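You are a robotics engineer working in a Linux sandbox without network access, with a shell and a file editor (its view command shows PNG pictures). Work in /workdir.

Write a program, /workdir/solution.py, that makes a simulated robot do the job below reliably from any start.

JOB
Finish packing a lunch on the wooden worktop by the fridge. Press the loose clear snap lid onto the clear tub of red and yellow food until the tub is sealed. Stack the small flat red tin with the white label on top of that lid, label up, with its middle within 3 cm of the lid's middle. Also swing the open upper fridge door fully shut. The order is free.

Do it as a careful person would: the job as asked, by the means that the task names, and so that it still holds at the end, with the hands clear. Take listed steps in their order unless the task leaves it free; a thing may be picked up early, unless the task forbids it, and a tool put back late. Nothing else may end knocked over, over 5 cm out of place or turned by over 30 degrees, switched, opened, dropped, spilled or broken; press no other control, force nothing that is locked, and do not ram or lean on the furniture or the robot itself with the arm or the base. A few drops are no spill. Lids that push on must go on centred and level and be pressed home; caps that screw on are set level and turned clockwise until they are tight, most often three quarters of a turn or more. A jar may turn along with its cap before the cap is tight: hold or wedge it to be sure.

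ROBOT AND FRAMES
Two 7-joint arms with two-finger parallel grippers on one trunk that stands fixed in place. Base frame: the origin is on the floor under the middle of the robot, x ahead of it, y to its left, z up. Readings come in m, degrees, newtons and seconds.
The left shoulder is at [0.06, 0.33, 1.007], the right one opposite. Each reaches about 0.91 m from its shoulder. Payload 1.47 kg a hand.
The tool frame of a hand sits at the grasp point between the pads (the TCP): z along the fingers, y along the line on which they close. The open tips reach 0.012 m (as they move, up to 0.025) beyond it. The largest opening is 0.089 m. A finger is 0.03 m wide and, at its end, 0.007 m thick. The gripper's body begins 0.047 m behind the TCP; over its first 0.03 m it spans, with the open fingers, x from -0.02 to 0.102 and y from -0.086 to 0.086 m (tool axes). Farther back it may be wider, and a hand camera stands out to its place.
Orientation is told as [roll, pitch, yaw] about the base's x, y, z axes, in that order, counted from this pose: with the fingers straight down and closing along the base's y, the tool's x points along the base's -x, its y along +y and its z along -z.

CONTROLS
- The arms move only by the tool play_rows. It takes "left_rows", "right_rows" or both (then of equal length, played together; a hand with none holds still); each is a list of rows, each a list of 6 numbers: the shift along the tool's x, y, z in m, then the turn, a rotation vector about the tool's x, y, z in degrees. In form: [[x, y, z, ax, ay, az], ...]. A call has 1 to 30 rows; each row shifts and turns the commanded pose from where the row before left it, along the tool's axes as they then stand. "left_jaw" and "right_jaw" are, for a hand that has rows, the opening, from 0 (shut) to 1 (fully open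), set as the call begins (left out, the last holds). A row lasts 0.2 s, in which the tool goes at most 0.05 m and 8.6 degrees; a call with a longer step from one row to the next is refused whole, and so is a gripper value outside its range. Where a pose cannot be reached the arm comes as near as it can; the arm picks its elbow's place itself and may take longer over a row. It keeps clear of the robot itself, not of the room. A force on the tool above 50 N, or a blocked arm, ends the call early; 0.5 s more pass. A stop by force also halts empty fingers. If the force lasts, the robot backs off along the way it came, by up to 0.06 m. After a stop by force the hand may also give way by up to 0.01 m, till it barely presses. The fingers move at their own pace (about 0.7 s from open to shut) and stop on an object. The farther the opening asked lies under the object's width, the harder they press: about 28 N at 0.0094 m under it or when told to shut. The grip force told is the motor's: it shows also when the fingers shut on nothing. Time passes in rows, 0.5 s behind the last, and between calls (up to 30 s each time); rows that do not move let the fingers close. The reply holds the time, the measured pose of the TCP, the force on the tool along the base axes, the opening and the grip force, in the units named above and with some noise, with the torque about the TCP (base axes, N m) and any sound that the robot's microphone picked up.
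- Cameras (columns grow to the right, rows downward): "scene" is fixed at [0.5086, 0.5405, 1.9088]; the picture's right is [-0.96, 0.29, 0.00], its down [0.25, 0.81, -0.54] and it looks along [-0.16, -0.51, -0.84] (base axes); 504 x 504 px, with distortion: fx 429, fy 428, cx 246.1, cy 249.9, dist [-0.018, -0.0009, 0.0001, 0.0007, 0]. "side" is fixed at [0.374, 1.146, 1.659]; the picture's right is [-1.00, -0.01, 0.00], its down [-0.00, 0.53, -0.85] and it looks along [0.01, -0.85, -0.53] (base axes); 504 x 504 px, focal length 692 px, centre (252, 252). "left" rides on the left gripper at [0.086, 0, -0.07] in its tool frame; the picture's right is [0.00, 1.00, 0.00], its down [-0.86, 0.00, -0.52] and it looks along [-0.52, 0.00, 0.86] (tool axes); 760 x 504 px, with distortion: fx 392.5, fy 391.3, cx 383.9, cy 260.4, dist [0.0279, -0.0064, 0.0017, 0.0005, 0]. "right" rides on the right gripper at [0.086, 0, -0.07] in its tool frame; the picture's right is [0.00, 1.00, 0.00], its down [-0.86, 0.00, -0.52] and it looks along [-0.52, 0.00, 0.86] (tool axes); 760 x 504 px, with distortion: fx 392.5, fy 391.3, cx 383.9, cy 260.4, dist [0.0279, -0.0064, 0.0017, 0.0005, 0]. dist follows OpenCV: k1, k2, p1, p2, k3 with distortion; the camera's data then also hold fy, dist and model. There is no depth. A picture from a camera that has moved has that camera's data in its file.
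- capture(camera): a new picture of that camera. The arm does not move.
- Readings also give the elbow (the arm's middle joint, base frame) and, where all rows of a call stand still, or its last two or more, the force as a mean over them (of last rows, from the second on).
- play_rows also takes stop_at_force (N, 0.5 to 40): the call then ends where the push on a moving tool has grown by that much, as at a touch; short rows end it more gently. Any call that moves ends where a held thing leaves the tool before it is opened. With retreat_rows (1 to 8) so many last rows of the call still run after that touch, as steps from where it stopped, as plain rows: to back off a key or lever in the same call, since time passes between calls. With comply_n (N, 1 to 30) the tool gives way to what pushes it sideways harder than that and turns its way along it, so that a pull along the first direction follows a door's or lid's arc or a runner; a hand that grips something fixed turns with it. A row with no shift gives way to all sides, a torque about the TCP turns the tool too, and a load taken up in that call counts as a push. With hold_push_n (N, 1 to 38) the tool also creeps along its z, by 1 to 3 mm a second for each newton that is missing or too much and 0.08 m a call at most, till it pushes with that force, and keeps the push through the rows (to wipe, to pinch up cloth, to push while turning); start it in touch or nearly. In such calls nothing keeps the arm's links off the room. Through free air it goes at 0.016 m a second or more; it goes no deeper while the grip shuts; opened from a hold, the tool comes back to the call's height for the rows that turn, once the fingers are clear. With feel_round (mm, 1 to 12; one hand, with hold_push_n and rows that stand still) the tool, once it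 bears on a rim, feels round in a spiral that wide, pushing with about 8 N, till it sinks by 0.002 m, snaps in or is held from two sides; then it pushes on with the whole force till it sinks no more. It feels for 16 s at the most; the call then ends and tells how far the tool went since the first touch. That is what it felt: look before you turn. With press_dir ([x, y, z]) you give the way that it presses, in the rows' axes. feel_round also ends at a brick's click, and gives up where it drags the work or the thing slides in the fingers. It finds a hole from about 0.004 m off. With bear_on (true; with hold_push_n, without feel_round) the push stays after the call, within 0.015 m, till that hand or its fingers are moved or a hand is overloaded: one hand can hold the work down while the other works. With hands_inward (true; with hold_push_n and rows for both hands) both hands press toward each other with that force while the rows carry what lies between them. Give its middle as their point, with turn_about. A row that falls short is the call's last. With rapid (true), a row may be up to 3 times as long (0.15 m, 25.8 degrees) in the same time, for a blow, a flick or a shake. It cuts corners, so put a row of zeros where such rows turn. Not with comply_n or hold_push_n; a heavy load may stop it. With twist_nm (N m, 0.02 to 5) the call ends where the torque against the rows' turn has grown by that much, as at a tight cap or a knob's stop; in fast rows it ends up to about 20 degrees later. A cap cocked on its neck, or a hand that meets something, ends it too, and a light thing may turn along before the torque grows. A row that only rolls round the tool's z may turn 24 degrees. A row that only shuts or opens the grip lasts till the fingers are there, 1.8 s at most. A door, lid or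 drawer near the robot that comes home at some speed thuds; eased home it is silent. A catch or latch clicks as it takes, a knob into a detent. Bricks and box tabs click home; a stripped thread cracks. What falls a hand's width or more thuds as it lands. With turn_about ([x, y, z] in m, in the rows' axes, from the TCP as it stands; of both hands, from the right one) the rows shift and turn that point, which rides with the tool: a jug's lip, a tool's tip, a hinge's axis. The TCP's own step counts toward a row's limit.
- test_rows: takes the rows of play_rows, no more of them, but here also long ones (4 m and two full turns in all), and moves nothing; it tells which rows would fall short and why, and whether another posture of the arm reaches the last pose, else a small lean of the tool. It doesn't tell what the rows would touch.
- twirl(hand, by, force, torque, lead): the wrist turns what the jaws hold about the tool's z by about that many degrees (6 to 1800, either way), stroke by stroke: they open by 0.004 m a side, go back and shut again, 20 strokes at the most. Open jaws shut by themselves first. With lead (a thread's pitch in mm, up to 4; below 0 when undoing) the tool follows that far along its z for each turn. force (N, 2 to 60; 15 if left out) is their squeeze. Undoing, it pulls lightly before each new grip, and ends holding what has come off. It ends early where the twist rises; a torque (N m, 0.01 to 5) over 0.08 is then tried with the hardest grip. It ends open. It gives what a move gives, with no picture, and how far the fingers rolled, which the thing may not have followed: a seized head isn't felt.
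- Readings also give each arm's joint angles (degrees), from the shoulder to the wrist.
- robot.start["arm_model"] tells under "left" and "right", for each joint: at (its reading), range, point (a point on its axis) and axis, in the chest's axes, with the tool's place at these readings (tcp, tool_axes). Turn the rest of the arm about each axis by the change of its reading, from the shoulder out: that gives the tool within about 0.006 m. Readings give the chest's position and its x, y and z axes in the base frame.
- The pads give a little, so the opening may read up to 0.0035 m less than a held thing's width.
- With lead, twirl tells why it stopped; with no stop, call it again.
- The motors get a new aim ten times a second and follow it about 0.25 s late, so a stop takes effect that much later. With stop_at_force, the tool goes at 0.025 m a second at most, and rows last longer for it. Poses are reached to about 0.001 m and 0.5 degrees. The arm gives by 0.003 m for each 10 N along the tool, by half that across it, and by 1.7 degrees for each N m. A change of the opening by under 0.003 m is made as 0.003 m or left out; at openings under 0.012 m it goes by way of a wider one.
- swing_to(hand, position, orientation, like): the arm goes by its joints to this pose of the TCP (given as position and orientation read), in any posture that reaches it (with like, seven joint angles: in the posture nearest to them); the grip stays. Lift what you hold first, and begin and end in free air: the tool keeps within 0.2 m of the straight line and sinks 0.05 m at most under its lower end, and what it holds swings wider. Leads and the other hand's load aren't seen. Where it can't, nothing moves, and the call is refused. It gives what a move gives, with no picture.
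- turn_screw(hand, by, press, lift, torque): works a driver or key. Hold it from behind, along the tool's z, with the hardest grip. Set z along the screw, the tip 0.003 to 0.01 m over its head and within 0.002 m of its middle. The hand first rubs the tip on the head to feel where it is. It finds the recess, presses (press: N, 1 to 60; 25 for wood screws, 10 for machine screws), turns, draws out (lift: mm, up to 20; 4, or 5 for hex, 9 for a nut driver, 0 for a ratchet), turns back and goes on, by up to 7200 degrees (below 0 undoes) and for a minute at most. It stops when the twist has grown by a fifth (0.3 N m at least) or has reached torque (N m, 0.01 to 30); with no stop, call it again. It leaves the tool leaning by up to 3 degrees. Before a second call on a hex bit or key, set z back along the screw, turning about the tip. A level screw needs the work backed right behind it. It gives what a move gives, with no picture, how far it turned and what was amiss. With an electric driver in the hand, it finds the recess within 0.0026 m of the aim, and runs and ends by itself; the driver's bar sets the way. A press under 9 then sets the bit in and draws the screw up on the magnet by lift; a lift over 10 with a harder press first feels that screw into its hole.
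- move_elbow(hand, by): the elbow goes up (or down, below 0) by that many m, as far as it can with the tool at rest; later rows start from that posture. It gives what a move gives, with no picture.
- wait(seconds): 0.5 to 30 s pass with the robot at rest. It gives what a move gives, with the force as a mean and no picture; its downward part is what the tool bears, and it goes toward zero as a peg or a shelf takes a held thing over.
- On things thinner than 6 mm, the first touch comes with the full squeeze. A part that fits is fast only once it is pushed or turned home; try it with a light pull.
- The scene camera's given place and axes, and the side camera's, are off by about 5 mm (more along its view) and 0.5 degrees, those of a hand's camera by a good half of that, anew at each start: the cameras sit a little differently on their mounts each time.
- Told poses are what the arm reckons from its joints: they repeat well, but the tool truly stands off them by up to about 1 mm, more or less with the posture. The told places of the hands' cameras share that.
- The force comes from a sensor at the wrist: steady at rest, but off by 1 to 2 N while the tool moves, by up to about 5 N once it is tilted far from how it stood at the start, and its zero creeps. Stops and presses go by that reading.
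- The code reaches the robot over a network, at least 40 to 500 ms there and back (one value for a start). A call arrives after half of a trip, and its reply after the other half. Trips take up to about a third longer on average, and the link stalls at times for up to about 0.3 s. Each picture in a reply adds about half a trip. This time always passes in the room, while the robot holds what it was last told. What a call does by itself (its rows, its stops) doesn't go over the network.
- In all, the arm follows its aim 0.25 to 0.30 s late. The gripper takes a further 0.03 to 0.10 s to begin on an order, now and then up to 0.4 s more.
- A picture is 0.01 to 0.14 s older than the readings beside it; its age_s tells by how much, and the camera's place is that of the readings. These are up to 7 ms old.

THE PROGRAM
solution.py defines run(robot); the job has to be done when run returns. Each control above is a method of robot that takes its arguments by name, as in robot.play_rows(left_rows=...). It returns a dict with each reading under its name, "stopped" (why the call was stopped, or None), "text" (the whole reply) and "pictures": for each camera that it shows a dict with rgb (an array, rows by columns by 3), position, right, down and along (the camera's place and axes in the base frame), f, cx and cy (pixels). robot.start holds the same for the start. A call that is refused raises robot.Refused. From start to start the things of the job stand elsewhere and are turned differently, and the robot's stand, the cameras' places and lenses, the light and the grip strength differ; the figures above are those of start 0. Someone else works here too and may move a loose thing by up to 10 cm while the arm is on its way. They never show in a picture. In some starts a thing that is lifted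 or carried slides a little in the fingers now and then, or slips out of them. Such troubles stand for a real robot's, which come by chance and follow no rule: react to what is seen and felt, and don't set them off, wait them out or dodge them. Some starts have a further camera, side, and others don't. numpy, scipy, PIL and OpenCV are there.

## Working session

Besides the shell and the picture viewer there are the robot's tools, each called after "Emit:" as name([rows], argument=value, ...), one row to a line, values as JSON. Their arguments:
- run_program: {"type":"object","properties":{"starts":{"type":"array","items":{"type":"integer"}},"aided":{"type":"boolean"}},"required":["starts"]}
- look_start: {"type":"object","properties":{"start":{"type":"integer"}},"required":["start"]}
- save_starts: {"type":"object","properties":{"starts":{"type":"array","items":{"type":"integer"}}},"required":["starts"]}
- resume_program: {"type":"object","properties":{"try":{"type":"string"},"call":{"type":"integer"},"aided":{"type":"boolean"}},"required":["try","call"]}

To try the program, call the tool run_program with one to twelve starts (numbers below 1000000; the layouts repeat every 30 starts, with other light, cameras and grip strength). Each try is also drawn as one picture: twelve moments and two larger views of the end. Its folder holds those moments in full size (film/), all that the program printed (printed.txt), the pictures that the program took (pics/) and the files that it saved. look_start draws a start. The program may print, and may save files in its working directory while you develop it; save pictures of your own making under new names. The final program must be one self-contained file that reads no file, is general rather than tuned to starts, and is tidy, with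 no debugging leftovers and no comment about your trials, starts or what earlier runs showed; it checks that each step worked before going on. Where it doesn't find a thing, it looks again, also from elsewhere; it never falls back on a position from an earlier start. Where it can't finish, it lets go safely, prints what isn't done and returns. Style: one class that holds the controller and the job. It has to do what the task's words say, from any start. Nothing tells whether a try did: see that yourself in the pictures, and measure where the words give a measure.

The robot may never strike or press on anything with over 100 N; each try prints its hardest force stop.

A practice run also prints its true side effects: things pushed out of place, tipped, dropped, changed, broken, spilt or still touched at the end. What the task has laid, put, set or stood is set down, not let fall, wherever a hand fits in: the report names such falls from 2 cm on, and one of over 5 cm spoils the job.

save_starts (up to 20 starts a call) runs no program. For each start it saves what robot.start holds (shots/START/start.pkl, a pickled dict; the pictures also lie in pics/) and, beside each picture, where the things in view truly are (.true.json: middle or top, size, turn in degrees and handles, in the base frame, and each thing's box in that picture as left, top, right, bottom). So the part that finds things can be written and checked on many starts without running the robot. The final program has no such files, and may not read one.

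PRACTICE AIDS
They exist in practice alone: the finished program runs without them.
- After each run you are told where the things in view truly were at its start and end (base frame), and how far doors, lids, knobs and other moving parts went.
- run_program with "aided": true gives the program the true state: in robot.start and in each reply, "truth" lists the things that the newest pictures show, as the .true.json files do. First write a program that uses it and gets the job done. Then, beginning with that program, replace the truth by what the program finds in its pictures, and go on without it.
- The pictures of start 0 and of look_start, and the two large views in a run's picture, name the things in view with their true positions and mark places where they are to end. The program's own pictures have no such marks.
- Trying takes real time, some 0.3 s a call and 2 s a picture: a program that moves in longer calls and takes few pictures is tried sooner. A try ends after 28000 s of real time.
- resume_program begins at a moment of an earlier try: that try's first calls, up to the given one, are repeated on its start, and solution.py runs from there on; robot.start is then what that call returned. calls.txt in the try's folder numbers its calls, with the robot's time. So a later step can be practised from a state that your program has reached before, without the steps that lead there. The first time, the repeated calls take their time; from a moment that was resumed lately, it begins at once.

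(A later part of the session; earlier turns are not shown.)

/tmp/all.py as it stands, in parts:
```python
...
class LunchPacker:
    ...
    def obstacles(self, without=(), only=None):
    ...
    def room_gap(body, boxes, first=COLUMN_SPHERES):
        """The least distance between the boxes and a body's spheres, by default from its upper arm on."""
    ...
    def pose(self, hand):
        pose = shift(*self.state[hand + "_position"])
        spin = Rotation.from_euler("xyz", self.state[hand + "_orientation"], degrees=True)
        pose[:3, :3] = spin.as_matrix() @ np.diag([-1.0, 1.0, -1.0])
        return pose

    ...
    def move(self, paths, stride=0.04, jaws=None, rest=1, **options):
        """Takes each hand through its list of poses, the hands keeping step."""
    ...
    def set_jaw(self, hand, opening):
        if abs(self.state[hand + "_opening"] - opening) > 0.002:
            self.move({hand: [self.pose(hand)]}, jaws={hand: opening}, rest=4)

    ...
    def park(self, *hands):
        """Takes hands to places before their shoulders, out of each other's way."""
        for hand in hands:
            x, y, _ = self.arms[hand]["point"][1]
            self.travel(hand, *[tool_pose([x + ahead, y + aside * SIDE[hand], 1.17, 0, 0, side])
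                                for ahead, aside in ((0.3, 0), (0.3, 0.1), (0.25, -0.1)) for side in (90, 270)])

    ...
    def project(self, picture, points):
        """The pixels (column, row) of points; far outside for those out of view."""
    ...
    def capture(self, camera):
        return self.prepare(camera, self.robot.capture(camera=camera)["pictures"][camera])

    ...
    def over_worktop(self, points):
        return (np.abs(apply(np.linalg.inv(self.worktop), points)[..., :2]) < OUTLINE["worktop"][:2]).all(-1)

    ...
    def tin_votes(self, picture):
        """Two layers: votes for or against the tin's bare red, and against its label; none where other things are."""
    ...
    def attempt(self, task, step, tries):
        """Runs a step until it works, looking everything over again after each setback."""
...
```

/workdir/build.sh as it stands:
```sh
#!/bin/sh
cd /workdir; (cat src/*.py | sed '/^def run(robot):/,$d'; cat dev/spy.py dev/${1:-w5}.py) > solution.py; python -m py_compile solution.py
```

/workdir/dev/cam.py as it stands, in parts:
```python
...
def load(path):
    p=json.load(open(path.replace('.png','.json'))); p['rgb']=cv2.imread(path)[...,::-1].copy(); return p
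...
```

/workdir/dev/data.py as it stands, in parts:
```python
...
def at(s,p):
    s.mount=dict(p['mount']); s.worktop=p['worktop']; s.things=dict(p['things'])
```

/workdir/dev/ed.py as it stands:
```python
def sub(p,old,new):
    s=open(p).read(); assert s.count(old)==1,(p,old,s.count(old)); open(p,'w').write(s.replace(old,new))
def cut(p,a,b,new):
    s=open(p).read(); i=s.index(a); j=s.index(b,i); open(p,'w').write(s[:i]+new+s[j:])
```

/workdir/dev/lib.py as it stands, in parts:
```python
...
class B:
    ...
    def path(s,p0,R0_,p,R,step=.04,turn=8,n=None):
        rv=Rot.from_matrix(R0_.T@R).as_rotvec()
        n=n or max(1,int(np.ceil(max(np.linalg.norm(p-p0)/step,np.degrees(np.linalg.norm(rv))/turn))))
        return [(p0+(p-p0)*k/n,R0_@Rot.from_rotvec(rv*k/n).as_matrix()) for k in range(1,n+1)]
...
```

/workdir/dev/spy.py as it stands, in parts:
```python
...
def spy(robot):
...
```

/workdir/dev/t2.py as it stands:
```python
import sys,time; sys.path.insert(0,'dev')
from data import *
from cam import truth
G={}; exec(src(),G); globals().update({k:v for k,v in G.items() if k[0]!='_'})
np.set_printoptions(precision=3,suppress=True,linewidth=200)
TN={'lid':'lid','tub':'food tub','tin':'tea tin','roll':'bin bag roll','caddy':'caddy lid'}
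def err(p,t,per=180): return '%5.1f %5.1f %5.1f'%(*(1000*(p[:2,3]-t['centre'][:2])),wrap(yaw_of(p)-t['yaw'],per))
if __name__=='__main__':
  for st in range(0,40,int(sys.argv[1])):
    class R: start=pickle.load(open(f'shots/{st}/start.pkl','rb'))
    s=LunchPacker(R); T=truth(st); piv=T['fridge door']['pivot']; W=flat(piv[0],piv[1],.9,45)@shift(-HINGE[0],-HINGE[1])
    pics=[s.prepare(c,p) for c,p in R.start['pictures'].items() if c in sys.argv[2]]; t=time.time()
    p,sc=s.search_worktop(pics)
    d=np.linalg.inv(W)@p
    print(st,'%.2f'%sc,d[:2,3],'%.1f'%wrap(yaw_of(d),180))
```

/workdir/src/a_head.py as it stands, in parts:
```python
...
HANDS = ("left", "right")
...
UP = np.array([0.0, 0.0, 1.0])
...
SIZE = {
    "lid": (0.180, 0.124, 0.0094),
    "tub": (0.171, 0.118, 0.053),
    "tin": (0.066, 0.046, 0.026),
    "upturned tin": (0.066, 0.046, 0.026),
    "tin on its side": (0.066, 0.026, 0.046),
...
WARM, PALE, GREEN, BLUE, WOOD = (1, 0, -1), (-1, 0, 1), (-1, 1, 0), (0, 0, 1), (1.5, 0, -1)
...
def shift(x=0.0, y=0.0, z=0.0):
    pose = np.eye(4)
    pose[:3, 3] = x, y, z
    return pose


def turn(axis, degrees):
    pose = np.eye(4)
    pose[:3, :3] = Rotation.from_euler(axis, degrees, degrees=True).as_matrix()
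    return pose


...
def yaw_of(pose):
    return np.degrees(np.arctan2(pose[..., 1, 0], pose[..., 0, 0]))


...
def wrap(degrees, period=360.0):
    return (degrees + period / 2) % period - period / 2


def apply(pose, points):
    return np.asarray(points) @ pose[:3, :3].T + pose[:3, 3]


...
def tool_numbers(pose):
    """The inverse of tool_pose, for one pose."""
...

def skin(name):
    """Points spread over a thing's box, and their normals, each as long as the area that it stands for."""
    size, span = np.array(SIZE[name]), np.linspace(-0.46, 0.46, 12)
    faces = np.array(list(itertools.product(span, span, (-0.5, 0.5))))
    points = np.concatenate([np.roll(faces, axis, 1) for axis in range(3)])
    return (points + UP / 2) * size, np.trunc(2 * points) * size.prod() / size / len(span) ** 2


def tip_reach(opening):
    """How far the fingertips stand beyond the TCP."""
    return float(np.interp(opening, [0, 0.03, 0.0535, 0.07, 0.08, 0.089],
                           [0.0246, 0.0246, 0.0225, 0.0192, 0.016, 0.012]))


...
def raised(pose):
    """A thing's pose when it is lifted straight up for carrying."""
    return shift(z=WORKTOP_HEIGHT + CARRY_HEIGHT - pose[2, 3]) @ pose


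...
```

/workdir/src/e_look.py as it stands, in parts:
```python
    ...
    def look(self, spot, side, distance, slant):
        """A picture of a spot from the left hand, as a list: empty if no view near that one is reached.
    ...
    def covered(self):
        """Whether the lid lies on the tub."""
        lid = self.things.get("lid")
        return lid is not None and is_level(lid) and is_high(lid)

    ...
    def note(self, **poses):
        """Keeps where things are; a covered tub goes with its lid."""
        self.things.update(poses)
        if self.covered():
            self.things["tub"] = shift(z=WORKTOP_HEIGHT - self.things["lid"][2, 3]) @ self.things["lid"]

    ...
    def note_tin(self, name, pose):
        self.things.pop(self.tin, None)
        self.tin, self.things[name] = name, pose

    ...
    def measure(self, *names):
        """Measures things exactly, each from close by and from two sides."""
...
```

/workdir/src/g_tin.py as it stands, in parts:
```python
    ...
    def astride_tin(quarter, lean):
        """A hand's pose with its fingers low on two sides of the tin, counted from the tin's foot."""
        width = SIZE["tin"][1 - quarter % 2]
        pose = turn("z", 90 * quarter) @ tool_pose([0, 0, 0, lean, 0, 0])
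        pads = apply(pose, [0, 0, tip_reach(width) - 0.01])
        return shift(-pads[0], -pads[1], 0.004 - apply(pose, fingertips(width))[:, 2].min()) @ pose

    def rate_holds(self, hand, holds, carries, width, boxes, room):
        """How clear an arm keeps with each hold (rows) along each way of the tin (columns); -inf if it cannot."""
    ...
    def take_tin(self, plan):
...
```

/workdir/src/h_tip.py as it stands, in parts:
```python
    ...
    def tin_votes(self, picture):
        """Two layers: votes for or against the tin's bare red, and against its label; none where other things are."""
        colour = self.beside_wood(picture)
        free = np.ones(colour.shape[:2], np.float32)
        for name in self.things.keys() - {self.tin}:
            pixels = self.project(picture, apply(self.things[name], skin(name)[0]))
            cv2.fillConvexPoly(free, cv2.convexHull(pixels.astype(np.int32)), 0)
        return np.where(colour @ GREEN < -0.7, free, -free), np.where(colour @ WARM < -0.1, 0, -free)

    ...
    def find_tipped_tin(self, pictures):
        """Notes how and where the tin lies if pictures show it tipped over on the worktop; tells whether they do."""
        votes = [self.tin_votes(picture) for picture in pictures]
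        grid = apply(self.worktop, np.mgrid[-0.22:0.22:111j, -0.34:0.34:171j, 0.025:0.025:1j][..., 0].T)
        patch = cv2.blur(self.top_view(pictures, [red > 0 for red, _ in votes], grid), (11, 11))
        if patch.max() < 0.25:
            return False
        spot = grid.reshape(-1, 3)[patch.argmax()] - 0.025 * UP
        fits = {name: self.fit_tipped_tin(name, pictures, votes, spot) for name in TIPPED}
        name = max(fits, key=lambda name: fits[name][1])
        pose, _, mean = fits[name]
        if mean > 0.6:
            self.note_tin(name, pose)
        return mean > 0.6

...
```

View /tmp/m.png

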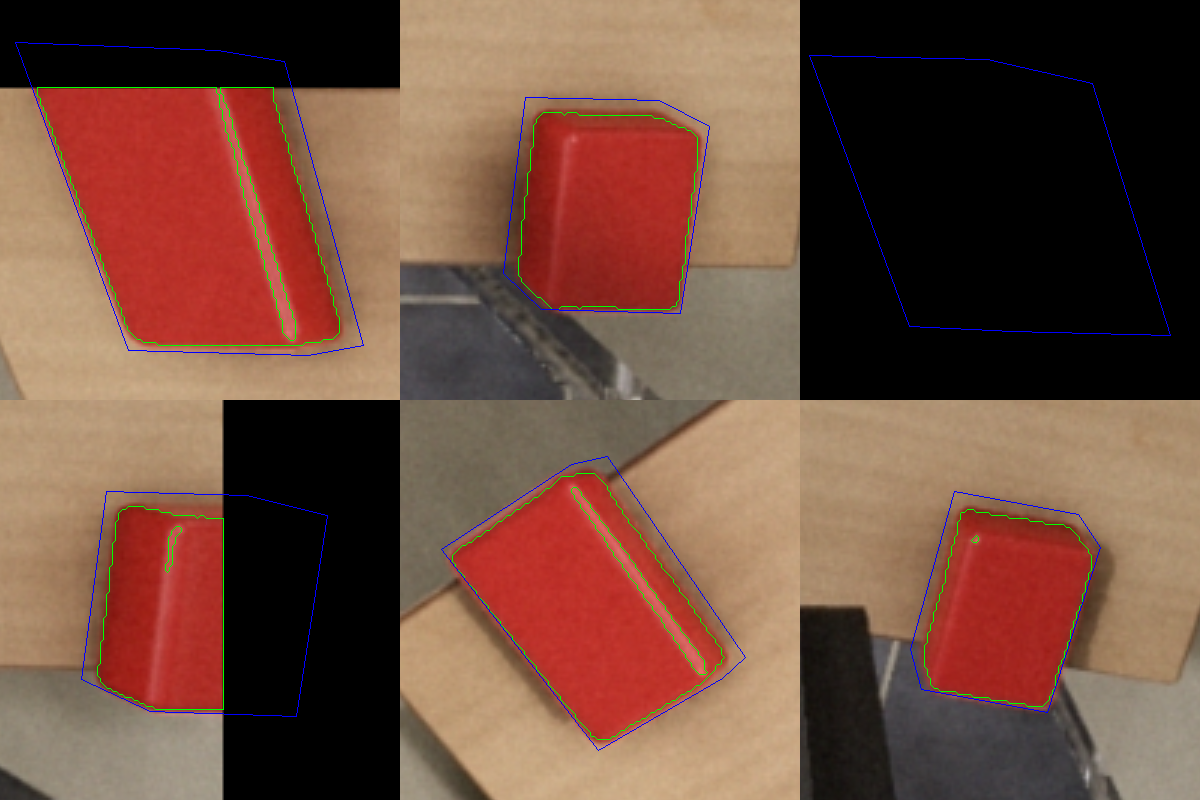

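```bash
cd /workdir; cat > /tmp/e2.py <<'EOF'
import sys; sys.path.insert(0,'dev')
from ed import *
a='src/a_head.py'
cut(a,"def skin(","def tip_reach(",'''def skin(name):
    """Points spread over a thing's rounded box, and their normals, each as long as the area that it stands for."""
    size, span = np.array(SIZE[name]) - 0.0025, np.linspace(-0.46, 0.46, 12)
    faces = np.array(list(itertools.product(span, span, (-0.5, 0.5))))
    points = np.concatenate([np.roll(faces, axis, 1) for axis in range(3)])
    return points * size + SIZE[name][2] / 2 * UP, np.trunc(2 * points) * size.prod() / size / len(span) ** 2


''')
sub('src/h_tip.py',"colour @ GREEN < -0.7","colour @ GREEN < -0.5")
EOF
python /tmp/e2.py; python dev/t65.py | head -8
cat > dev/w20.py <<'EOF'
def tipspy(r,s):
    old=s.fit_tipped_tin
    def f(*a):
        v=old(*a); r.note('   # fit',a[0],v[0][:3,3],'%.1f sum %.1f mean %.2f'%(yaw_of(v[0]),v[1]*1e4,v[2])); return v
    s.fit_tipped_tin=f
    old2=s.roll_tin
    def g(q):
        r.note('   # roll',s.tin,q['hand'],tool_numbers(q['hold'])[3:].round(),q['way'][-1][:3,3],'tilt %.0f'%np.degrees(np.arccos(q['way'][-1][2,2])),'spin %.0f'%wrap(yaw_of(q['way'][-1])-yaw_of(q['start']))); return old2(q)
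    s.roll_tin=g
def run(robot):
    r,s=spy(robot); tipspy(r,s)
    try:
        s.door_angle=0.; s.lid_handled=True
        s.move({'left':[shift(z=.1)@s.pose('left')]})
        s.attempt("stack the tin", s.stack_tin, 7); s.park(*HANDS)
    finally: pickle.dump(dict(start=dict(robot.start),log=r.log,truth=r.T),open('data.pkl','wb'))
EOF
./build.sh w20; cat dev/lg.sh
```

```text
upturned tin [ 0.563 -0.001  0.9  ] -135.5 sum 55.6 cm2 mean 0.97  1.0s
tin on its side [0.559 0.006 0.9  ] -140.9 sum 45.6 cm2 mean 0.88  0.8s
tin on its end [0.559 0.015 0.9  ] -147.2 sum 34.1 cm2 mean 0.69  0.8s
True upturned tin ['lid', 'tub', 'roll', 'caddy', 'upturned tin']
upturned tin [ 0.564 -0.001  0.9  ] 43.9 sum 66.1 cm2 mean 0.96  0.9s
tin on its side [0.561 0.004 0.9  ] -145.6 sum 51.0 cm2 mean 0.91  1.1s
tin on its end [0.564 0.013 0.9  ] -139.0 sum 43.0 cm2 mean 0.92  1.0s
True
#!/bin/sh
# lg.sh run from to : compact log without swings
awk -v a=$2 -v b=$3 '{ if ($1 ~ /^[0-9]+$/) n=$1; if (n>=a && n<=b) print }' /workdir/runs/$1/log.txt | grep -v 'swing_to  *[lr] .*o0.[0-9]*   dq' | sed 's/attempt>//; s/seal_tub>//; s/stack_tin>//; s/carry_lid>//; s/>move play_rows//; s/food tub/tub/; s/tea tin/tin/; s/ \[0.9, 0.9[0-9]*\]//g; s/, /,/g; s/stopped in row/STOP/; s/>capture//; s/: the force on the tool changed.*//' | cut -c1-${4:-170}
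```

Emit:
resume_program(try="068_start1012", call=120, aided=true)

```text
start 1012: the program ran to its end; ended at 578 s after 130 calls; force stops 0; side effects: none; picture: runs/069_start1012/film.png
truly, at the start (base frame, m): fridge door middle [0.669, -0.622, 1.262], turned to 35.0 degrees (shut 0.0, open 112.0); food tub middle [0.519, 0.283, 0.927], turned 129.0 degrees; tea tin middle [0.604, 0.08, 0.913], turned 16.0 degrees; lid middle [0.332, 0.332, 0.905], turned 45.0 degrees; bin bag roll middle [0.616, 0.374, 0.922], turned 135.0 degrees; caddy lid middle [0.743, 0.232, 0.968], turned 45.0 degrees
truly, at the end (base frame, m): fridge door middle [0.755, -0.471, 1.262], turned to 0.0 degrees (shut 0.0, open 112.0); food tub middle [0.52, 0.282, 0.927], turned 129.0 degrees; tea tin middle [0.522, 0.282, 0.97], turned -30.0 degrees; lid middle [0.52, 0.282, 0.952], turned -51.0 degrees; bin bag roll middle [0.616, 0.374, 0.922], turned 135.0 degrees; caddy lid middle [0.743, 0.232, 0.968], turned 45.0 degrees
truly, parts that move: fridge door turns from 0 (shut) to 112 (open) degrees: 35 at the start, -0 to 35 on the way, 0 at the end; tea cupboard door turns from 0 (shut) to 88 (open) degrees: 0 at the start, 0 to 0 on the way, 0 at the end; contact grill dial turns from 0 (shut) to 160 (open) degrees: 0 at the start, 0 to 0 on the way, 0 at the end; contact grill lid turns from 0 (shut) to 98 (open) degrees: -0 at the start, -0 to -0 on the way, -0 at the end; minute timer knob turns from 0 (shut) to 300 (open) degrees: 0 at the start, 0 to 0 on the way, 0 at the end
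```

```bash
cd /workdir; cp dev/final_v2.py solution.py; cat runs/069_start1012/printed.txt; dev/lg.sh 069_start1012 0 200 200 | grep -v 'search\|refine' | cut -c1-190
```

```text
1 t240 move play_rows  l [0.5548,0.1966,1.1726] F[0.0,0.2,0.0] o0.0580   
2 find_worktop>glance scene tub [0.52,0.282,0.927] 129.0 t0 tin [0.565,0.0,0.913] 45.0 t180 lid [0.52,0.282,0.952] -51.0 t0 [0.947,0.957]
3 find_worktop>glance left tub [0.52,0.282,0.927] 129.0 t0 tin [0.565,0.0,0.913] 45.0 t180 lid [0.52,0.282,0.952] -51.0 t0 [0.947,0.957]
5 t245 survey>look>set_jaw  l [0.5549,0.1965,1.1722] F[0.0,0.1,0.0] o0.0000   
8 survey>look left tub [0.52,0.282,0.927] 129.0 t0 tin [0.565,0.0,0.913] 45.0 t180 lid [0.52,0.282,0.952] -51.0 t0 [0.947,0.957]
10 survey>look left tub [0.52,0.282,0.927] 129.0 t0 tin [0.565,0.0,0.913] 45.0 t180 lid [0.52,0.282,0.952] -51.0 t0 [0.947,0.957]
13 survey>look left tub [0.52,0.282,0.927] 129.0 t0 tin [0.565,0.0,0.913] 45.0 t180 lid [0.52,0.282,0.952] -51.0 t0 [0.947,0.957]
14 survey>find_things>align_scene scene tub [0.52,0.282,0.927] 129.0 t0 tin [0.565,0.0,0.913] 45.0 t180 lid [0.52,0.282,0.952] -51.0 t0 [0.947,0.957]
   # fit upturned tin [ 0.5635 -0.0005  0.9   ] 45.0 sum 52.9 mean 0.97
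   # fit tin on its side [0.5598 0.0064 0.9   ] -142.3 sum 43.5 mean 0.87
   # fit tin on its end [0.563  0.0134 0.9   ] -134.8 sum 34.6 mean 0.70
16 turn_label_up>look left tub [0.52,0.282,0.927] 129.0 t0 tin [0.565,0.0,0.913] 45.0 t180 lid [0.52,0.282,0.952] -51.0 t0 [0.947,0.957]
20 turn_label_up>look left tub [0.52,0.282,0.927] 129.0 t0 tin [0.565,0.0,0.913] 45.0 t180 lid [0.52,0.282,0.952] -51.0 t0 [0.947,0.957]
23 turn_label_up>look left tub [0.52,0.282,0.927] 129.0 t0 tin [0.565,0.0,0.913] 45.0 t180 lid [0.52,0.282,0.952] -51.0 t0 [0.947,0.957]
   # fit upturned tin [0.5639 0.0016 0.9   ] -134.9 sum 80.2 mean 0.94
   # fit tin on its side [ 0.5638 -0.0007  0.9   ] -144.9 sum 36.8 mean 0.63
   # fit tin on its end [ 0.5677 -0.0024  0.9   ] -148.7 sum 23.5 mean 0.49
   # roll upturned tin left [  0.  48. -90.] [0.5904 0.0328 0.998 ] tilt 90 spin -75
25 t298 turn_label_up>g>roll_tin>take_tin>set_jaw  l [0.5579,0.0013,1.0572] F[0.0,0.1,0.0] o0.0779   
28 t305 turn_label_up>g>roll_tin>take_tin><genexpr>>feel_way {'stop_at_force': 5} l [0.5568,0.0076,0.9639] F[0.5,0.0,0.9] o0.0779   
29 t307 turn_label_up>g>roll_tin>take_tin><genexpr>>feel_way {'stop_at_force': 5} l [0.558,0.0081,0.9287] F[0.3,-0.3,0.8] o0.0779   
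30 t309 turn_label_up>g>roll_tin>take_tin  l [0.5578,0.0082,0.9288] F[0.8,-0.6,1.7] o0.0661   
31 t315 turn_label_up>g>roll_tin  l [0.5761,0.0086,1.0071] F[0.4,0.4,-0.3] o0.0661   
32 t320 turn_label_up>g>roll_tin>release_tin>lower {'stop_at_force': 3} l [0.5768,0.0081,0.9344] F[0.6,0.1,0.5] o0.0661 STOP 21 (left hand)
33 t322 turn_label_up>g>roll_tin>release_tin>set_jaw  l [0.5767,0.0081,0.9344] F[0.2,0.3,0.0] o0.0779   
34 t324 turn_label_up>g>roll_tin>release_tin  l [0.5765,0.0081,0.9939] F[0.3,0.4,0.1] o0.0779   
36 t328 turn_label_up>g>roll_tin>survey>look>set_jaw  l [0.5766,0.0083,0.9938] F[0.2,0.5,0.0] o0.0000   
38 turn_label_up>g>roll_tin>survey>look left tub [0.52,0.282,0.927] 129.0 t0 tin [0.584,0.022,0.923] -29.0 t90 lid [0.52,0.282,0.952] -51.0 t0 [0.947,0.957]
40 turn_label_up>g>roll_tin>survey>look left tub [0.52,0.282,0.927] 129.0 t0 tin [0.584,0.022,0.923] -29.0 t90 lid [0.52,0.282,0.952] -51.0 t0 [0.947,0.957]
43 turn_label_up>g>roll_tin>survey>look left tub [0.52,0.282,0.927] 129.0 t0 tin [0.584,0.022,0.923] -29.0 t90 lid [0.52,0.282,0.952] -51.0 t0 [0.947,0.957]
44 turn_label_up>g>roll_tin>survey>find_things>align_scene scene tub [0.52,0.282,0.927] 129.0 t0 tin [0.584,0.022,0.923] -29.0 t90 lid [0.52,0.282,0.952] -51.0 t0 [0.947,0.957]
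   # fit upturned tin [0.5906 0.014  0.9   ] -30.2 sum -1.5 mean -0.02
   # fit tin on its side [0.5839 0.0217 0.9   ] -32.1 sum 21.3 mean 0.57
   # fit tin on its end [0.5756 0.0279 0.9   ] 150.7 sum 10.4 mean 0.25
48 turn_label_up>g>roll_tin>survey>look left tub [0.52,0.282,0.927] 129.0 t0 tin [0.584,0.022,0.923] -29.0 t90 lid [0.52,0.282,0.952] -51.0 t0 [0.947,0.957]
52 turn_label_up>g>roll_tin>survey>look left tub [0.52,0.282,0.927] 129.0 t0 tin [0.584,0.022,0.923] -29.0 t90 lid [0.52,0.282,0.952] -51.0 t0 [0.947,0.957]
56 turn_label_up>g>roll_tin>survey>look left tub [0.52,0.282,0.927] 129.0 t0 tin [0.584,0.022,0.923] -29.0 t90 lid [0.52,0.282,0.952] -51.0 t0 [0.947,0.957]
60 turn_label_up>g>roll_tin>survey>look left tub [0.52,0.282,0.927] 129.0 t0 tin [0.584,0.022,0.923] -29.0 t90 lid [0.52,0.282,0.952] -51.0 t0 [0.947,0.957]
61 turn_label_up>g>roll_tin>survey>find_things>align_scene scene tub [0.52,0.282,0.927] 129.0 t0 tin [0.584,0.022,0.923] -29.0 t90 lid [0.52,0.282,0.952] -51.0 t0 [0.947,0.957]
   # fit upturned tin [0.5877 0.0108 0.9   ] 139.3 sum -6.1 mean -0.08
   # fit tin on its side [0.5852 0.0202 0.9   ] -30.3 sum 23.3 mean 0.56
   # fit tin on its end [0.5769 0.0257 0.9   ] 148.5 sum 6.0 mean 0.13
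63 turn_label_up>look left tub [0.52,0.282,0.927] 129.0 t0 tin [0.584,0.022,0.923] -29.0 t90 lid [0.52,0.282,0.952] -51.0 t0 [0.947,0.957]
67 turn_label_up>look left tub [0.52,0.282,0.927] 129.0 t0 tin [0.584,0.022,0.923] -29.0 t90 lid [0.52,0.282,0.952] -51.0 t0 [0.947,0.957]
70 turn_label_up>look left tub [0.52,0.282,0.927] 129.0 t0 tin [0.584,0.022,0.923] -29.0 t90 lid [0.52,0.282,0.952] -51.0 t0 [0.947,0.957]
   # fit upturned tin [0.5848 0.0275 0.9   ] -28.2 sum 24.8 mean 0.29
   # fit tin on its side [0.582  0.0225 0.9   ] -29.6 sum 44.9 mean 0.82
   # fit tin on its end [0.5836 0.0212 0.9   ] -29.1 sum 30.7 mean 0.72
   # roll tin on its side left [-0. 24. 90.] [0.5933 0.0425 1.008 ] tilt 90 spin 0
72 t440 turn_label_up>g>roll_tin>take_tin>set_jaw  l [0.5586,0.0028,1.0572] F[0.1,0.0,-0.4] o0.0779   
74 t446 turn_label_up>g>roll_tin>take_tin><genexpr>>feel_way {'stop_at_force': 5} l [0.5876,0.0333,0.9689] F[0.2,-0.1,-0.2] o0.0779   
75 t448 turn_label_up>g>roll_tin>take_tin><genexpr>>feel_way {'stop_at_force': 5} l [0.5891,0.0332,0.9336] F[0.0,-0.3,0.1] o0.0779   
76 t450 turn_label_up>g>roll_tin>take_tin  l [0.5891,0.0329,0.934] F[0.1,-0.1,0.3] o0.0661   
77 t455 turn_label_up>g>roll_tin  l [0.5765,0.0138,1.0208] F[0.6,0.8,-0.5] o0.0661   
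78 t461 turn_label_up>g>roll_tin>release_tin>lower {'stop_at_force': 3} l [0.5765,0.0132,0.9254] F[1.0,0.9,0.6] o0.0661 STOP 26 (left hand)
79 t463 turn_label_up>g>roll_tin>release_tin>set_jaw  l [0.5765,0.0132,0.9254] F[0.7,1.0,0.0] o0.0779   
80 t465 turn_label_up>g>roll_tin>release_tin  l [0.5758,0.0129,0.9854] F[0.7,0.8,-0.5] o0.0779   
82 t469 turn_label_up>g>roll_tin>survey>look>set_jaw  l [0.5759,0.0131,0.9854] F[0.9,0.8,-0.6] o0.0000   
86 turn_label_up>g>roll_tin>survey>look left tub [0.52,0.282,0.927] 129.0 t0 tin [0.582,0.023,0.913] -29.0 t0 lid [0.52,0.282,0.952] -51.0 t0 [0.947,0.957]
88 turn_label_up>g>roll_tin>survey>look left tub [0.52,0.282,0.927] 129.0 t0 tin [0.582,0.023,0.913] -29.0 t0 lid [0.52,0.282,0.952] -51.0 t0 [0.947,0.957]
91 turn_label_up>g>roll_tin>survey>look left tub [0.52,0.282,0.927] 129.0 t0 tin [0.582,0.023,0.913] -29.0 t0 lid [0.52,0.282,0.952] -51.0 t0 [0.947,0.957]
92 turn_label_up>g>roll_tin>survey>find_things>align_scene scene tub [0.52,0.282,0.927] 129.0 t0 tin [0.582,0.023,0.913] -29.0 t0 lid [0.52,0.282,0.952] -51.0 t0 [0.947,0.957]
   # fit upturned tin [0.5806 0.0244 0.9   ] 150.4 sum -34.4 mean -0.59
   # fit tin on its side [0.5754 0.0179 0.9   ] -39.3 sum -24.8 mean -0.71
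   # fit tin on its end [0.5679 0.0235 0.9   ] -37.6 sum -20.8 mean -0.67
94 measure>look left tub [0.52,0.282,0.927] 129.0 t0 tin [0.582,0.023,0.913] -29.0 t0 lid [0.52,0.282,0.952] -51.0 t0 [0.947,0.957]
97 measure>look left tub [0.52,0.282,0.927] 129.0 t0 tin [0.582,0.023,0.913] -29.0 t0 lid [0.52,0.282,0.952] -51.0 t0 [0.947,0.957]
99 measure>look left tub [0.52,0.282,0.927] 129.0 t0 tin [0.582,0.023,0.913] -29.0 t0 lid [0.52,0.282,0.952] -51.0 t0 [0.947,0.957]
102 measure>look left tub [0.52,0.282,0.927] 129.0 t0 tin [0.582,0.023,0.913] -29.0 t0 lid [0.52,0.282,0.952] -51.0 t0 [0.947,0.957]
104 t527 take_tin>set_jaw  l [0.5548,-0.0037,1.0508] F[0.3,0.3,-0.1] o0.0580   
106 take_tin left tub [0.52,0.282,0.927] 129.0 t0 tin [0.582,0.023,0.913] -29.0 t0 lid [0.52,0.282,0.952] -51.0 t0 [0.947,0.957]
107 t534 take_tin><genexpr>>feel_way {'stop_at_force': 5} l [0.5801,0.0218,0.9616] F[0.1,0.0,-0.4] o0.0580   
108 t537 take_tin><genexpr>>feel_way {'stop_at_force': 5} l [0.5805,0.0224,0.9271] F[0.2,0.1,-0.2] o0.0580   
109 t539 take_tin  l [0.5804,0.0224,0.9274] F[0.0,0.2,0.2] o0.0461   
110 t541 carry_tin>bring_tin_over  l [0.5809,0.0223,1.0121] F[0.2,-0.3,-0.7] o0.0461   
111 t546 carry_tin>bring_tin_over  l [0.5197,0.2831,1.0111] F[0.2,-0.2,-0.6] o0.0461   
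112 carry_tin>glance scene tub [0.52,0.282,0.927] 129.0 t0 tin [0.521,0.283,0.991] -30.0 t1 [0.978,1.005] lid [0.52,0.282,0.952] -51.0 t0 [0.947,0.957]
113 carry_tin>glance left tub [0.52,0.282,0.927] 129.0 t0 tin [0.521,0.283,0.992] -30.0 t1 [0.978,1.005] lid [0.52,0.282,0.952] -51.0 t0 [0.947,0.957]
114 t550 release_tin>lower {'stop_at_force': 3} l [0.5209,0.283,0.9899] F[0.1,0.1,0.3] o0.0461 STOP 8 (left hand)
115 t552 release_tin>set_jaw  l [0.5198,0.2831,0.9899] F[0.1,-0.3,-0.2] o0.0580   
116 t554 release_tin  l [0.5197,0.283,1.0497] F[0.1,-0.1,-0.4] o0.0580   
118 t557 measure>look>set_jaw  l [0.5197,0.283,1.0495] F[0.1,-0.1,-0.4] o0.0000   
120 measure>look left tub [0.52,0.282,0.927] 129.0 t0 tin [0.522,0.282,0.97] -30.0 t0 [0.957,0.983] lid [0.52,0.282,0.952] -51.0 t0 [0.947,0.957]
123 measure>look left tub [0.52,0.282,0.927] 129.0 t0 tin [0.522,0.282,0.97] -30.0 t0 [0.957,0.983] lid [0.52,0.282,0.952] -51.0 t0 [0.947,0.957]
125 measure>look left tub [0.52,0.282,0.927] 129.0 t0 tin [0.522,0.282,0.97] -30.0 t0 [0.957,0.983] lid [0.52,0.282,0.952] -51.0 t0 [0.947,0.957]
128 measure>look left tub [0.52,0.282,0.927] 129.0 t0 tin [0.522,0.282,0.97] -30.0 t0 [0.957,0.983] lid [0.52,0.282,0.952] -51.0 t0 [0.947,0.957]
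```

View /workdir/runs/069_start1012/film.png

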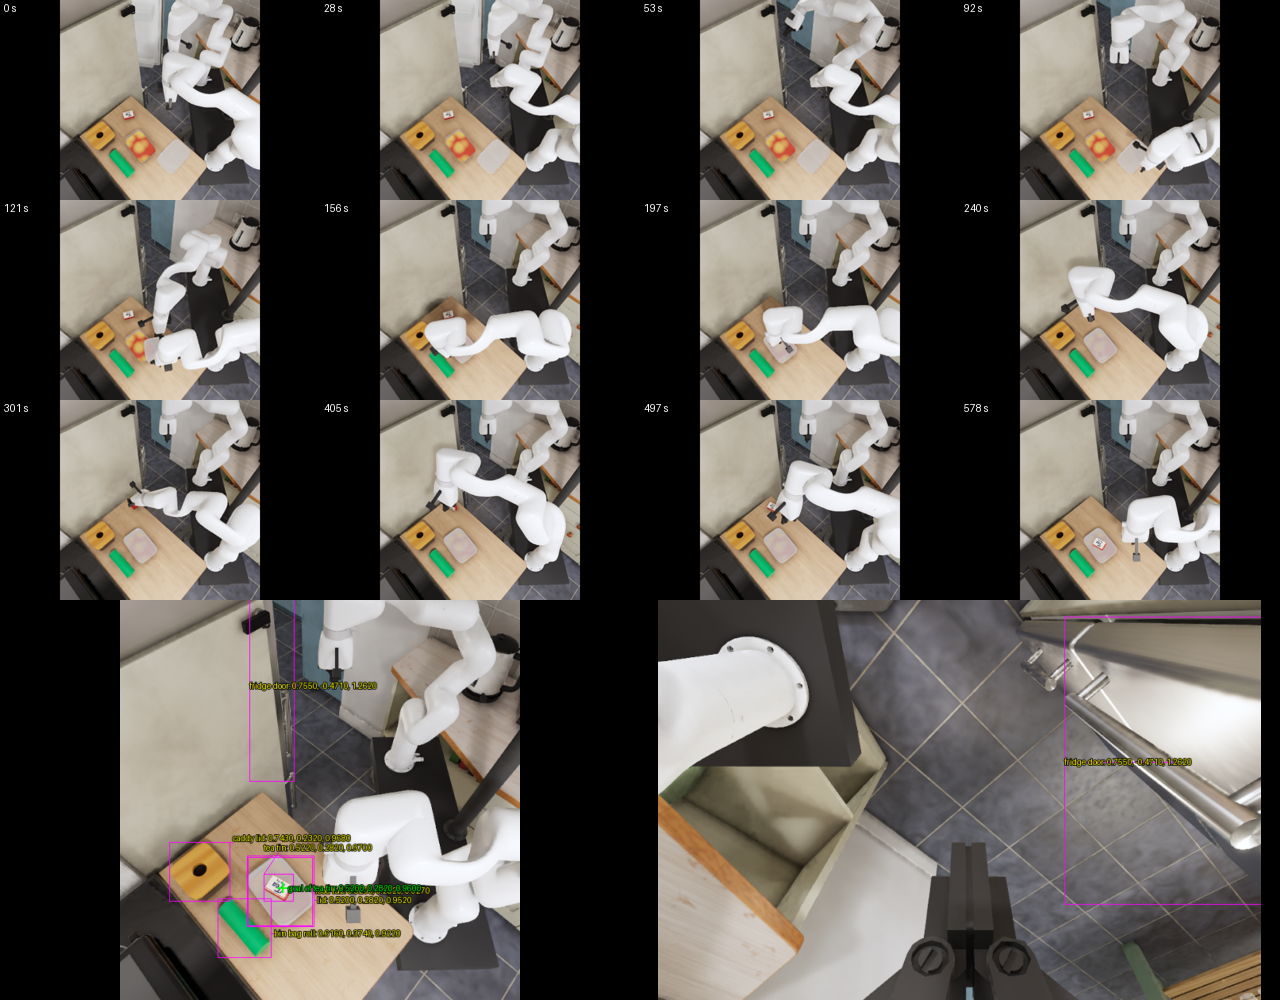

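```bash
cd /workdir; cat > dev/t66.py <<'EOF'
from t2 import *
run=sys.argv[1]; ns=[int(x) for x in sys.argv[2].split(',')]
s,pics=load(G,run,lambda p:p['n'] in ns); ims=[];vs=[]
for p in pics:
    at(s,p); s.tin=[n for n in s.things if 'tin' in n][0]; t=p['truth']['tea tin']; c=s.project(p,np.array([t['centre']]))[0].astype(int)
    M=np.array([[2.,0,-2*c[0]+125],[0,2,-2*c[1]+125]]); red,white=s.tin_votes(p)
    ims.append(cv2.warpAffine(p['rgb'][...,::-1].copy(),M,(250,250)))
    vs.append(cv2.warpAffine(np.dstack([(white+1)*255,(white+1)*255,(red+1)*127]).astype(np.uint8),M,(250,250)))
cv2.imwrite('/tmp/m.png',np.vstack([np.hstack(ims),np.hstack(vs)]))
EOF
python dev/t66.py 069_start1012 38,43,56,60,63,67
```

```text
(no output)
```

View /tmp/m.png

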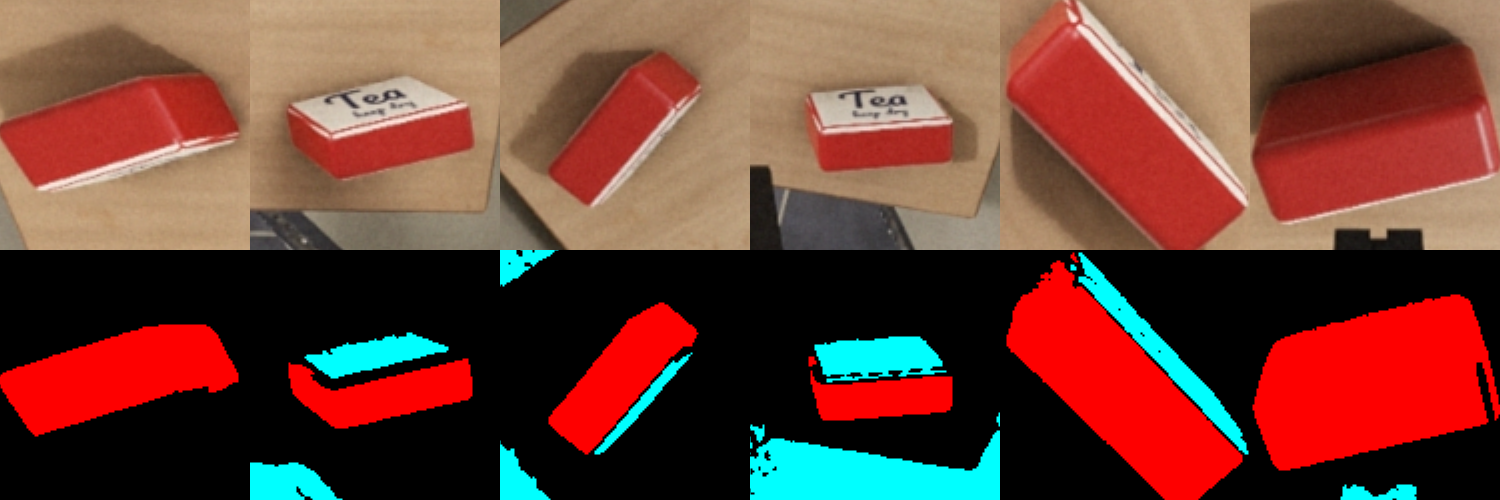

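```bash
cd /workdir; cat > /tmp/e3.py <<'EOF'
import sys; sys.path.insert(0,'dev')
from ed import *
h='src/h_tip.py'
sub(h,"np.where(colour @ WARM < -0.1, 0, -free)","np.where(colour @ WARM < -0.05, 0, -free / 2)")
sub(h,'''        if mean > 0.6:
            self.note_tin(name, pose)
        return mean > 0.6''','''        if mean > 0.45:
            self.note_tin(name, pose)
        return mean > 0.45''')
EOF
python /tmp/e3.py
cat > dev/t67.py <<'EOF'
# false alarms of the tipped-tin finder on logged surveys with the tub covered and the tin upright
from t2 import *
for run in sorted(sum([glob.glob(f'runs/{r}_start*/data.pkl') for r in sys.argv[1:]],[])):
    run=run.split('/')[1]; s,pics=load(G,run,lambda p:'survey' in p['tag']); group=[]
    for p in pics:
        if p['camera']=='left': group.append(p); continue
        at(s,p)
        if s.covered() and group:
            out=[]; old=LunchPacker.fit_tipped_tin
            def f(*a):
                v=old(s,*a); out.append('%.0f/%.2f'%(v[1]*1e4,v[2])); return v
            s.fit_tipped_tin=f; s.tin=([n for n in s.things if 'tin' in n]+['tin'])[0]
            print(run,p['n'],len(group),'tilt',p['truth']['tea tin']['tilt'],s.find_tipped_tin(group),s.tin,out,flush=True)
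        group=[]
EOF
python dev/t67.py 058 059 060 062 063 064 065 069 2>&1 | tail -70
cat > dev/w21.py <<'EOF'
def tipspy(r,s):
    old=s.fit_tipped_tin
    def f(*a):
        v=old(*a); r.note('   # fit',a[0],v[0][:3,3],'%.1f sum %.1f mean %.2f'%(yaw_of(v[0]),v[1]*1e4,v[2])); return v
    s.fit_tipped_tin=f
    old2=s.roll_tin
    def g(q):
        r.note('   # roll',s.tin,q['hand'],tool_numbers(q['hold'])[3:].round(),q['way'][-1][:3,3],'tilt %.0f'%np.degrees(np.arccos(q['way'][-1][2,2])),'spin %.0f'%wrap(yaw_of(q['way'][-1])-yaw_of(q['start']))); return old2(q)
    s.roll_tin=g
def tip(r,s,rng):
    """test set-up: lets the tin go tilted, low over a random spot"""
    s.measure('tin'); tin=s.things['tin']
    for _ in range(300):
        quarter=rng.integers(4); w=SIZE['tin'][1-quarter%2]; a=rng.uniform(45,100)
        sg=rng.choice([-1,1]); hold=s.astride_tin(quarter,sg*rng.uniform(10,40))
        place=shift(*rng.normal(0,.05,2))@tin@turn('z',rng.uniform(-90,90))
        if not s.over_worktop(apply(place,np.array([[.045,.045,0],[-.045,.045,0],[.045,-.045,0],[-.045,-.045,0]]))).all(): continue
        if s.room_gap(np.r_[apply(place,[0,0,.03]),.035][None],s.obstacles(without=('worktop','tin')),0)<0: continue
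        roll=shift(z=.013)@turn('z',90*quarter)@turn('y',-sg*a)@turn('z',-90*quarter)@shift(z=-.013)
        way=[raised(tin),tin,raised(tin),raised(place),raised(place)@roll,shift(z=-rng.uniform(0,.05))@raised(place)@roll]
        if s.rate_holds('left',[hold],[way+way[-1:]],w,s.obstacles(without=('worktop','tin')),.004).max()>0: break
    else: return None
    q=dict(hand='left',width=w,hold=hold,start=tin); s.take_tin(q); s.move({'left':[p@hold for p in way[2:]]},stride=.015)
    s.set_jaw('left',w+.02); s.move({'left':[shift(z=.08)@s.pose('left')]}); s.look(s.worktop[:3,3],180,.4,20); s.capture('scene')
    return r.T['tea tin']
def run(robot):
    r,s=spy(robot); tipspy(r,s); rng=np.random.default_rng(int(1e4*abs(robot.start['left_position'][2])))
    try:
        s.attempt("door", s.shut_door, 3); s.attempt("seal", s.seal_tub, 7); done=0
        for k in range(7):
            try: t=tip(r,s,rng)
            except Setback as e: print('set-up:',e); t=r.T['tea tin']
            if t is None: print('no set-up'); break
            print('let go at call',r.n,t['centre'],t['yaw'],'tilt',t['tilt']); s.surveyed=False
            ok=s.attempt("turn",s.turn_label_up,4); u=r.T['tea tin']; print('  ->',ok,s.tin,'call',r.n,u['centre'],'tilt',u['tilt']); done+=t['tilt']>10
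            if done==3 or u['tilt']>10: break
        s.attempt("stack the tin", s.stack_tin, 4); s.park(*HANDS)
    finally: pickle.dump(dict(start=dict(robot.start),log=r.log,truth=r.T),open('data.pkl','wb'))
EOF
./build.sh w21; df -h /workdir | tail -1
```

```text
058_start291 121 3 tilt 0 False tin ['-33/-0.53', '-19/-0.46', '-19/-0.55']
059_start307 242 3 tilt 0 False tin []
059_start307 263 3 tilt 0 False tin []
059_start307 284 3 tilt 0 False tin []
059_start307 305 3 tilt 0 False tin []
059_start307 326 3 tilt 0 False tin []
059_start310 275 3 tilt 0 False tin []
059_start310 302 3 tilt 0 False tin []
059_start310 329 3 tilt 0 False tin []
059_start310 356 3 tilt 0 False tin []
059_start310 383 3 tilt 0 False tin []
060_start307 193 3 tilt 0 False tin []
060_start312 119 3 tilt 0 False tin []
060_start312 151 3 tilt 0 False tin []
060_start318 122 3 tilt 0 False tin []
060_start319 118 3 tilt 0 False tin []
060_start320 125 3 tilt 0 False tin ['-32/-0.53', '-18/-0.44', '-14/-0.88']
062_start324 134 3 tilt 0 False tin []
062_start327 189 3 tilt 0 False tin []
062_start328 124 3 tilt 0 False tin ['-32/-0.51', '-19/-0.50', '-19/-0.78']
062_start332 123 3 tilt 0 False tin ['-34/-0.55', '-19/-0.48', '-20/-0.58']
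063_start357 114 3 tilt 0 False tin []
063_start357 188 3 tilt 0 False tin []
064_start356 154 3 tilt 0 False tin []
065_start369 126 3 tilt 0 False tin ['-31/-0.51', '-22/-0.56', '-20/-0.83']
069_start1012 14 3 tilt 180 True upturned tin ['53/0.92', '44/0.87', '34/0.70']
069_start1012 44 3 tilt 90 True tin on its side ['-1/-0.02', '25/0.73', '14/0.42']
069_start1012 61 4 tilt 90 True tin on its side ['-6/-0.09', '26/0.69', '15/0.43']
069_start1012 92 3 tilt 0 False tin on its side ['-34/-0.59', '-23/-0.57', '-21/-0.86']
/dev/vda        252G   10G   72G  13% /
```

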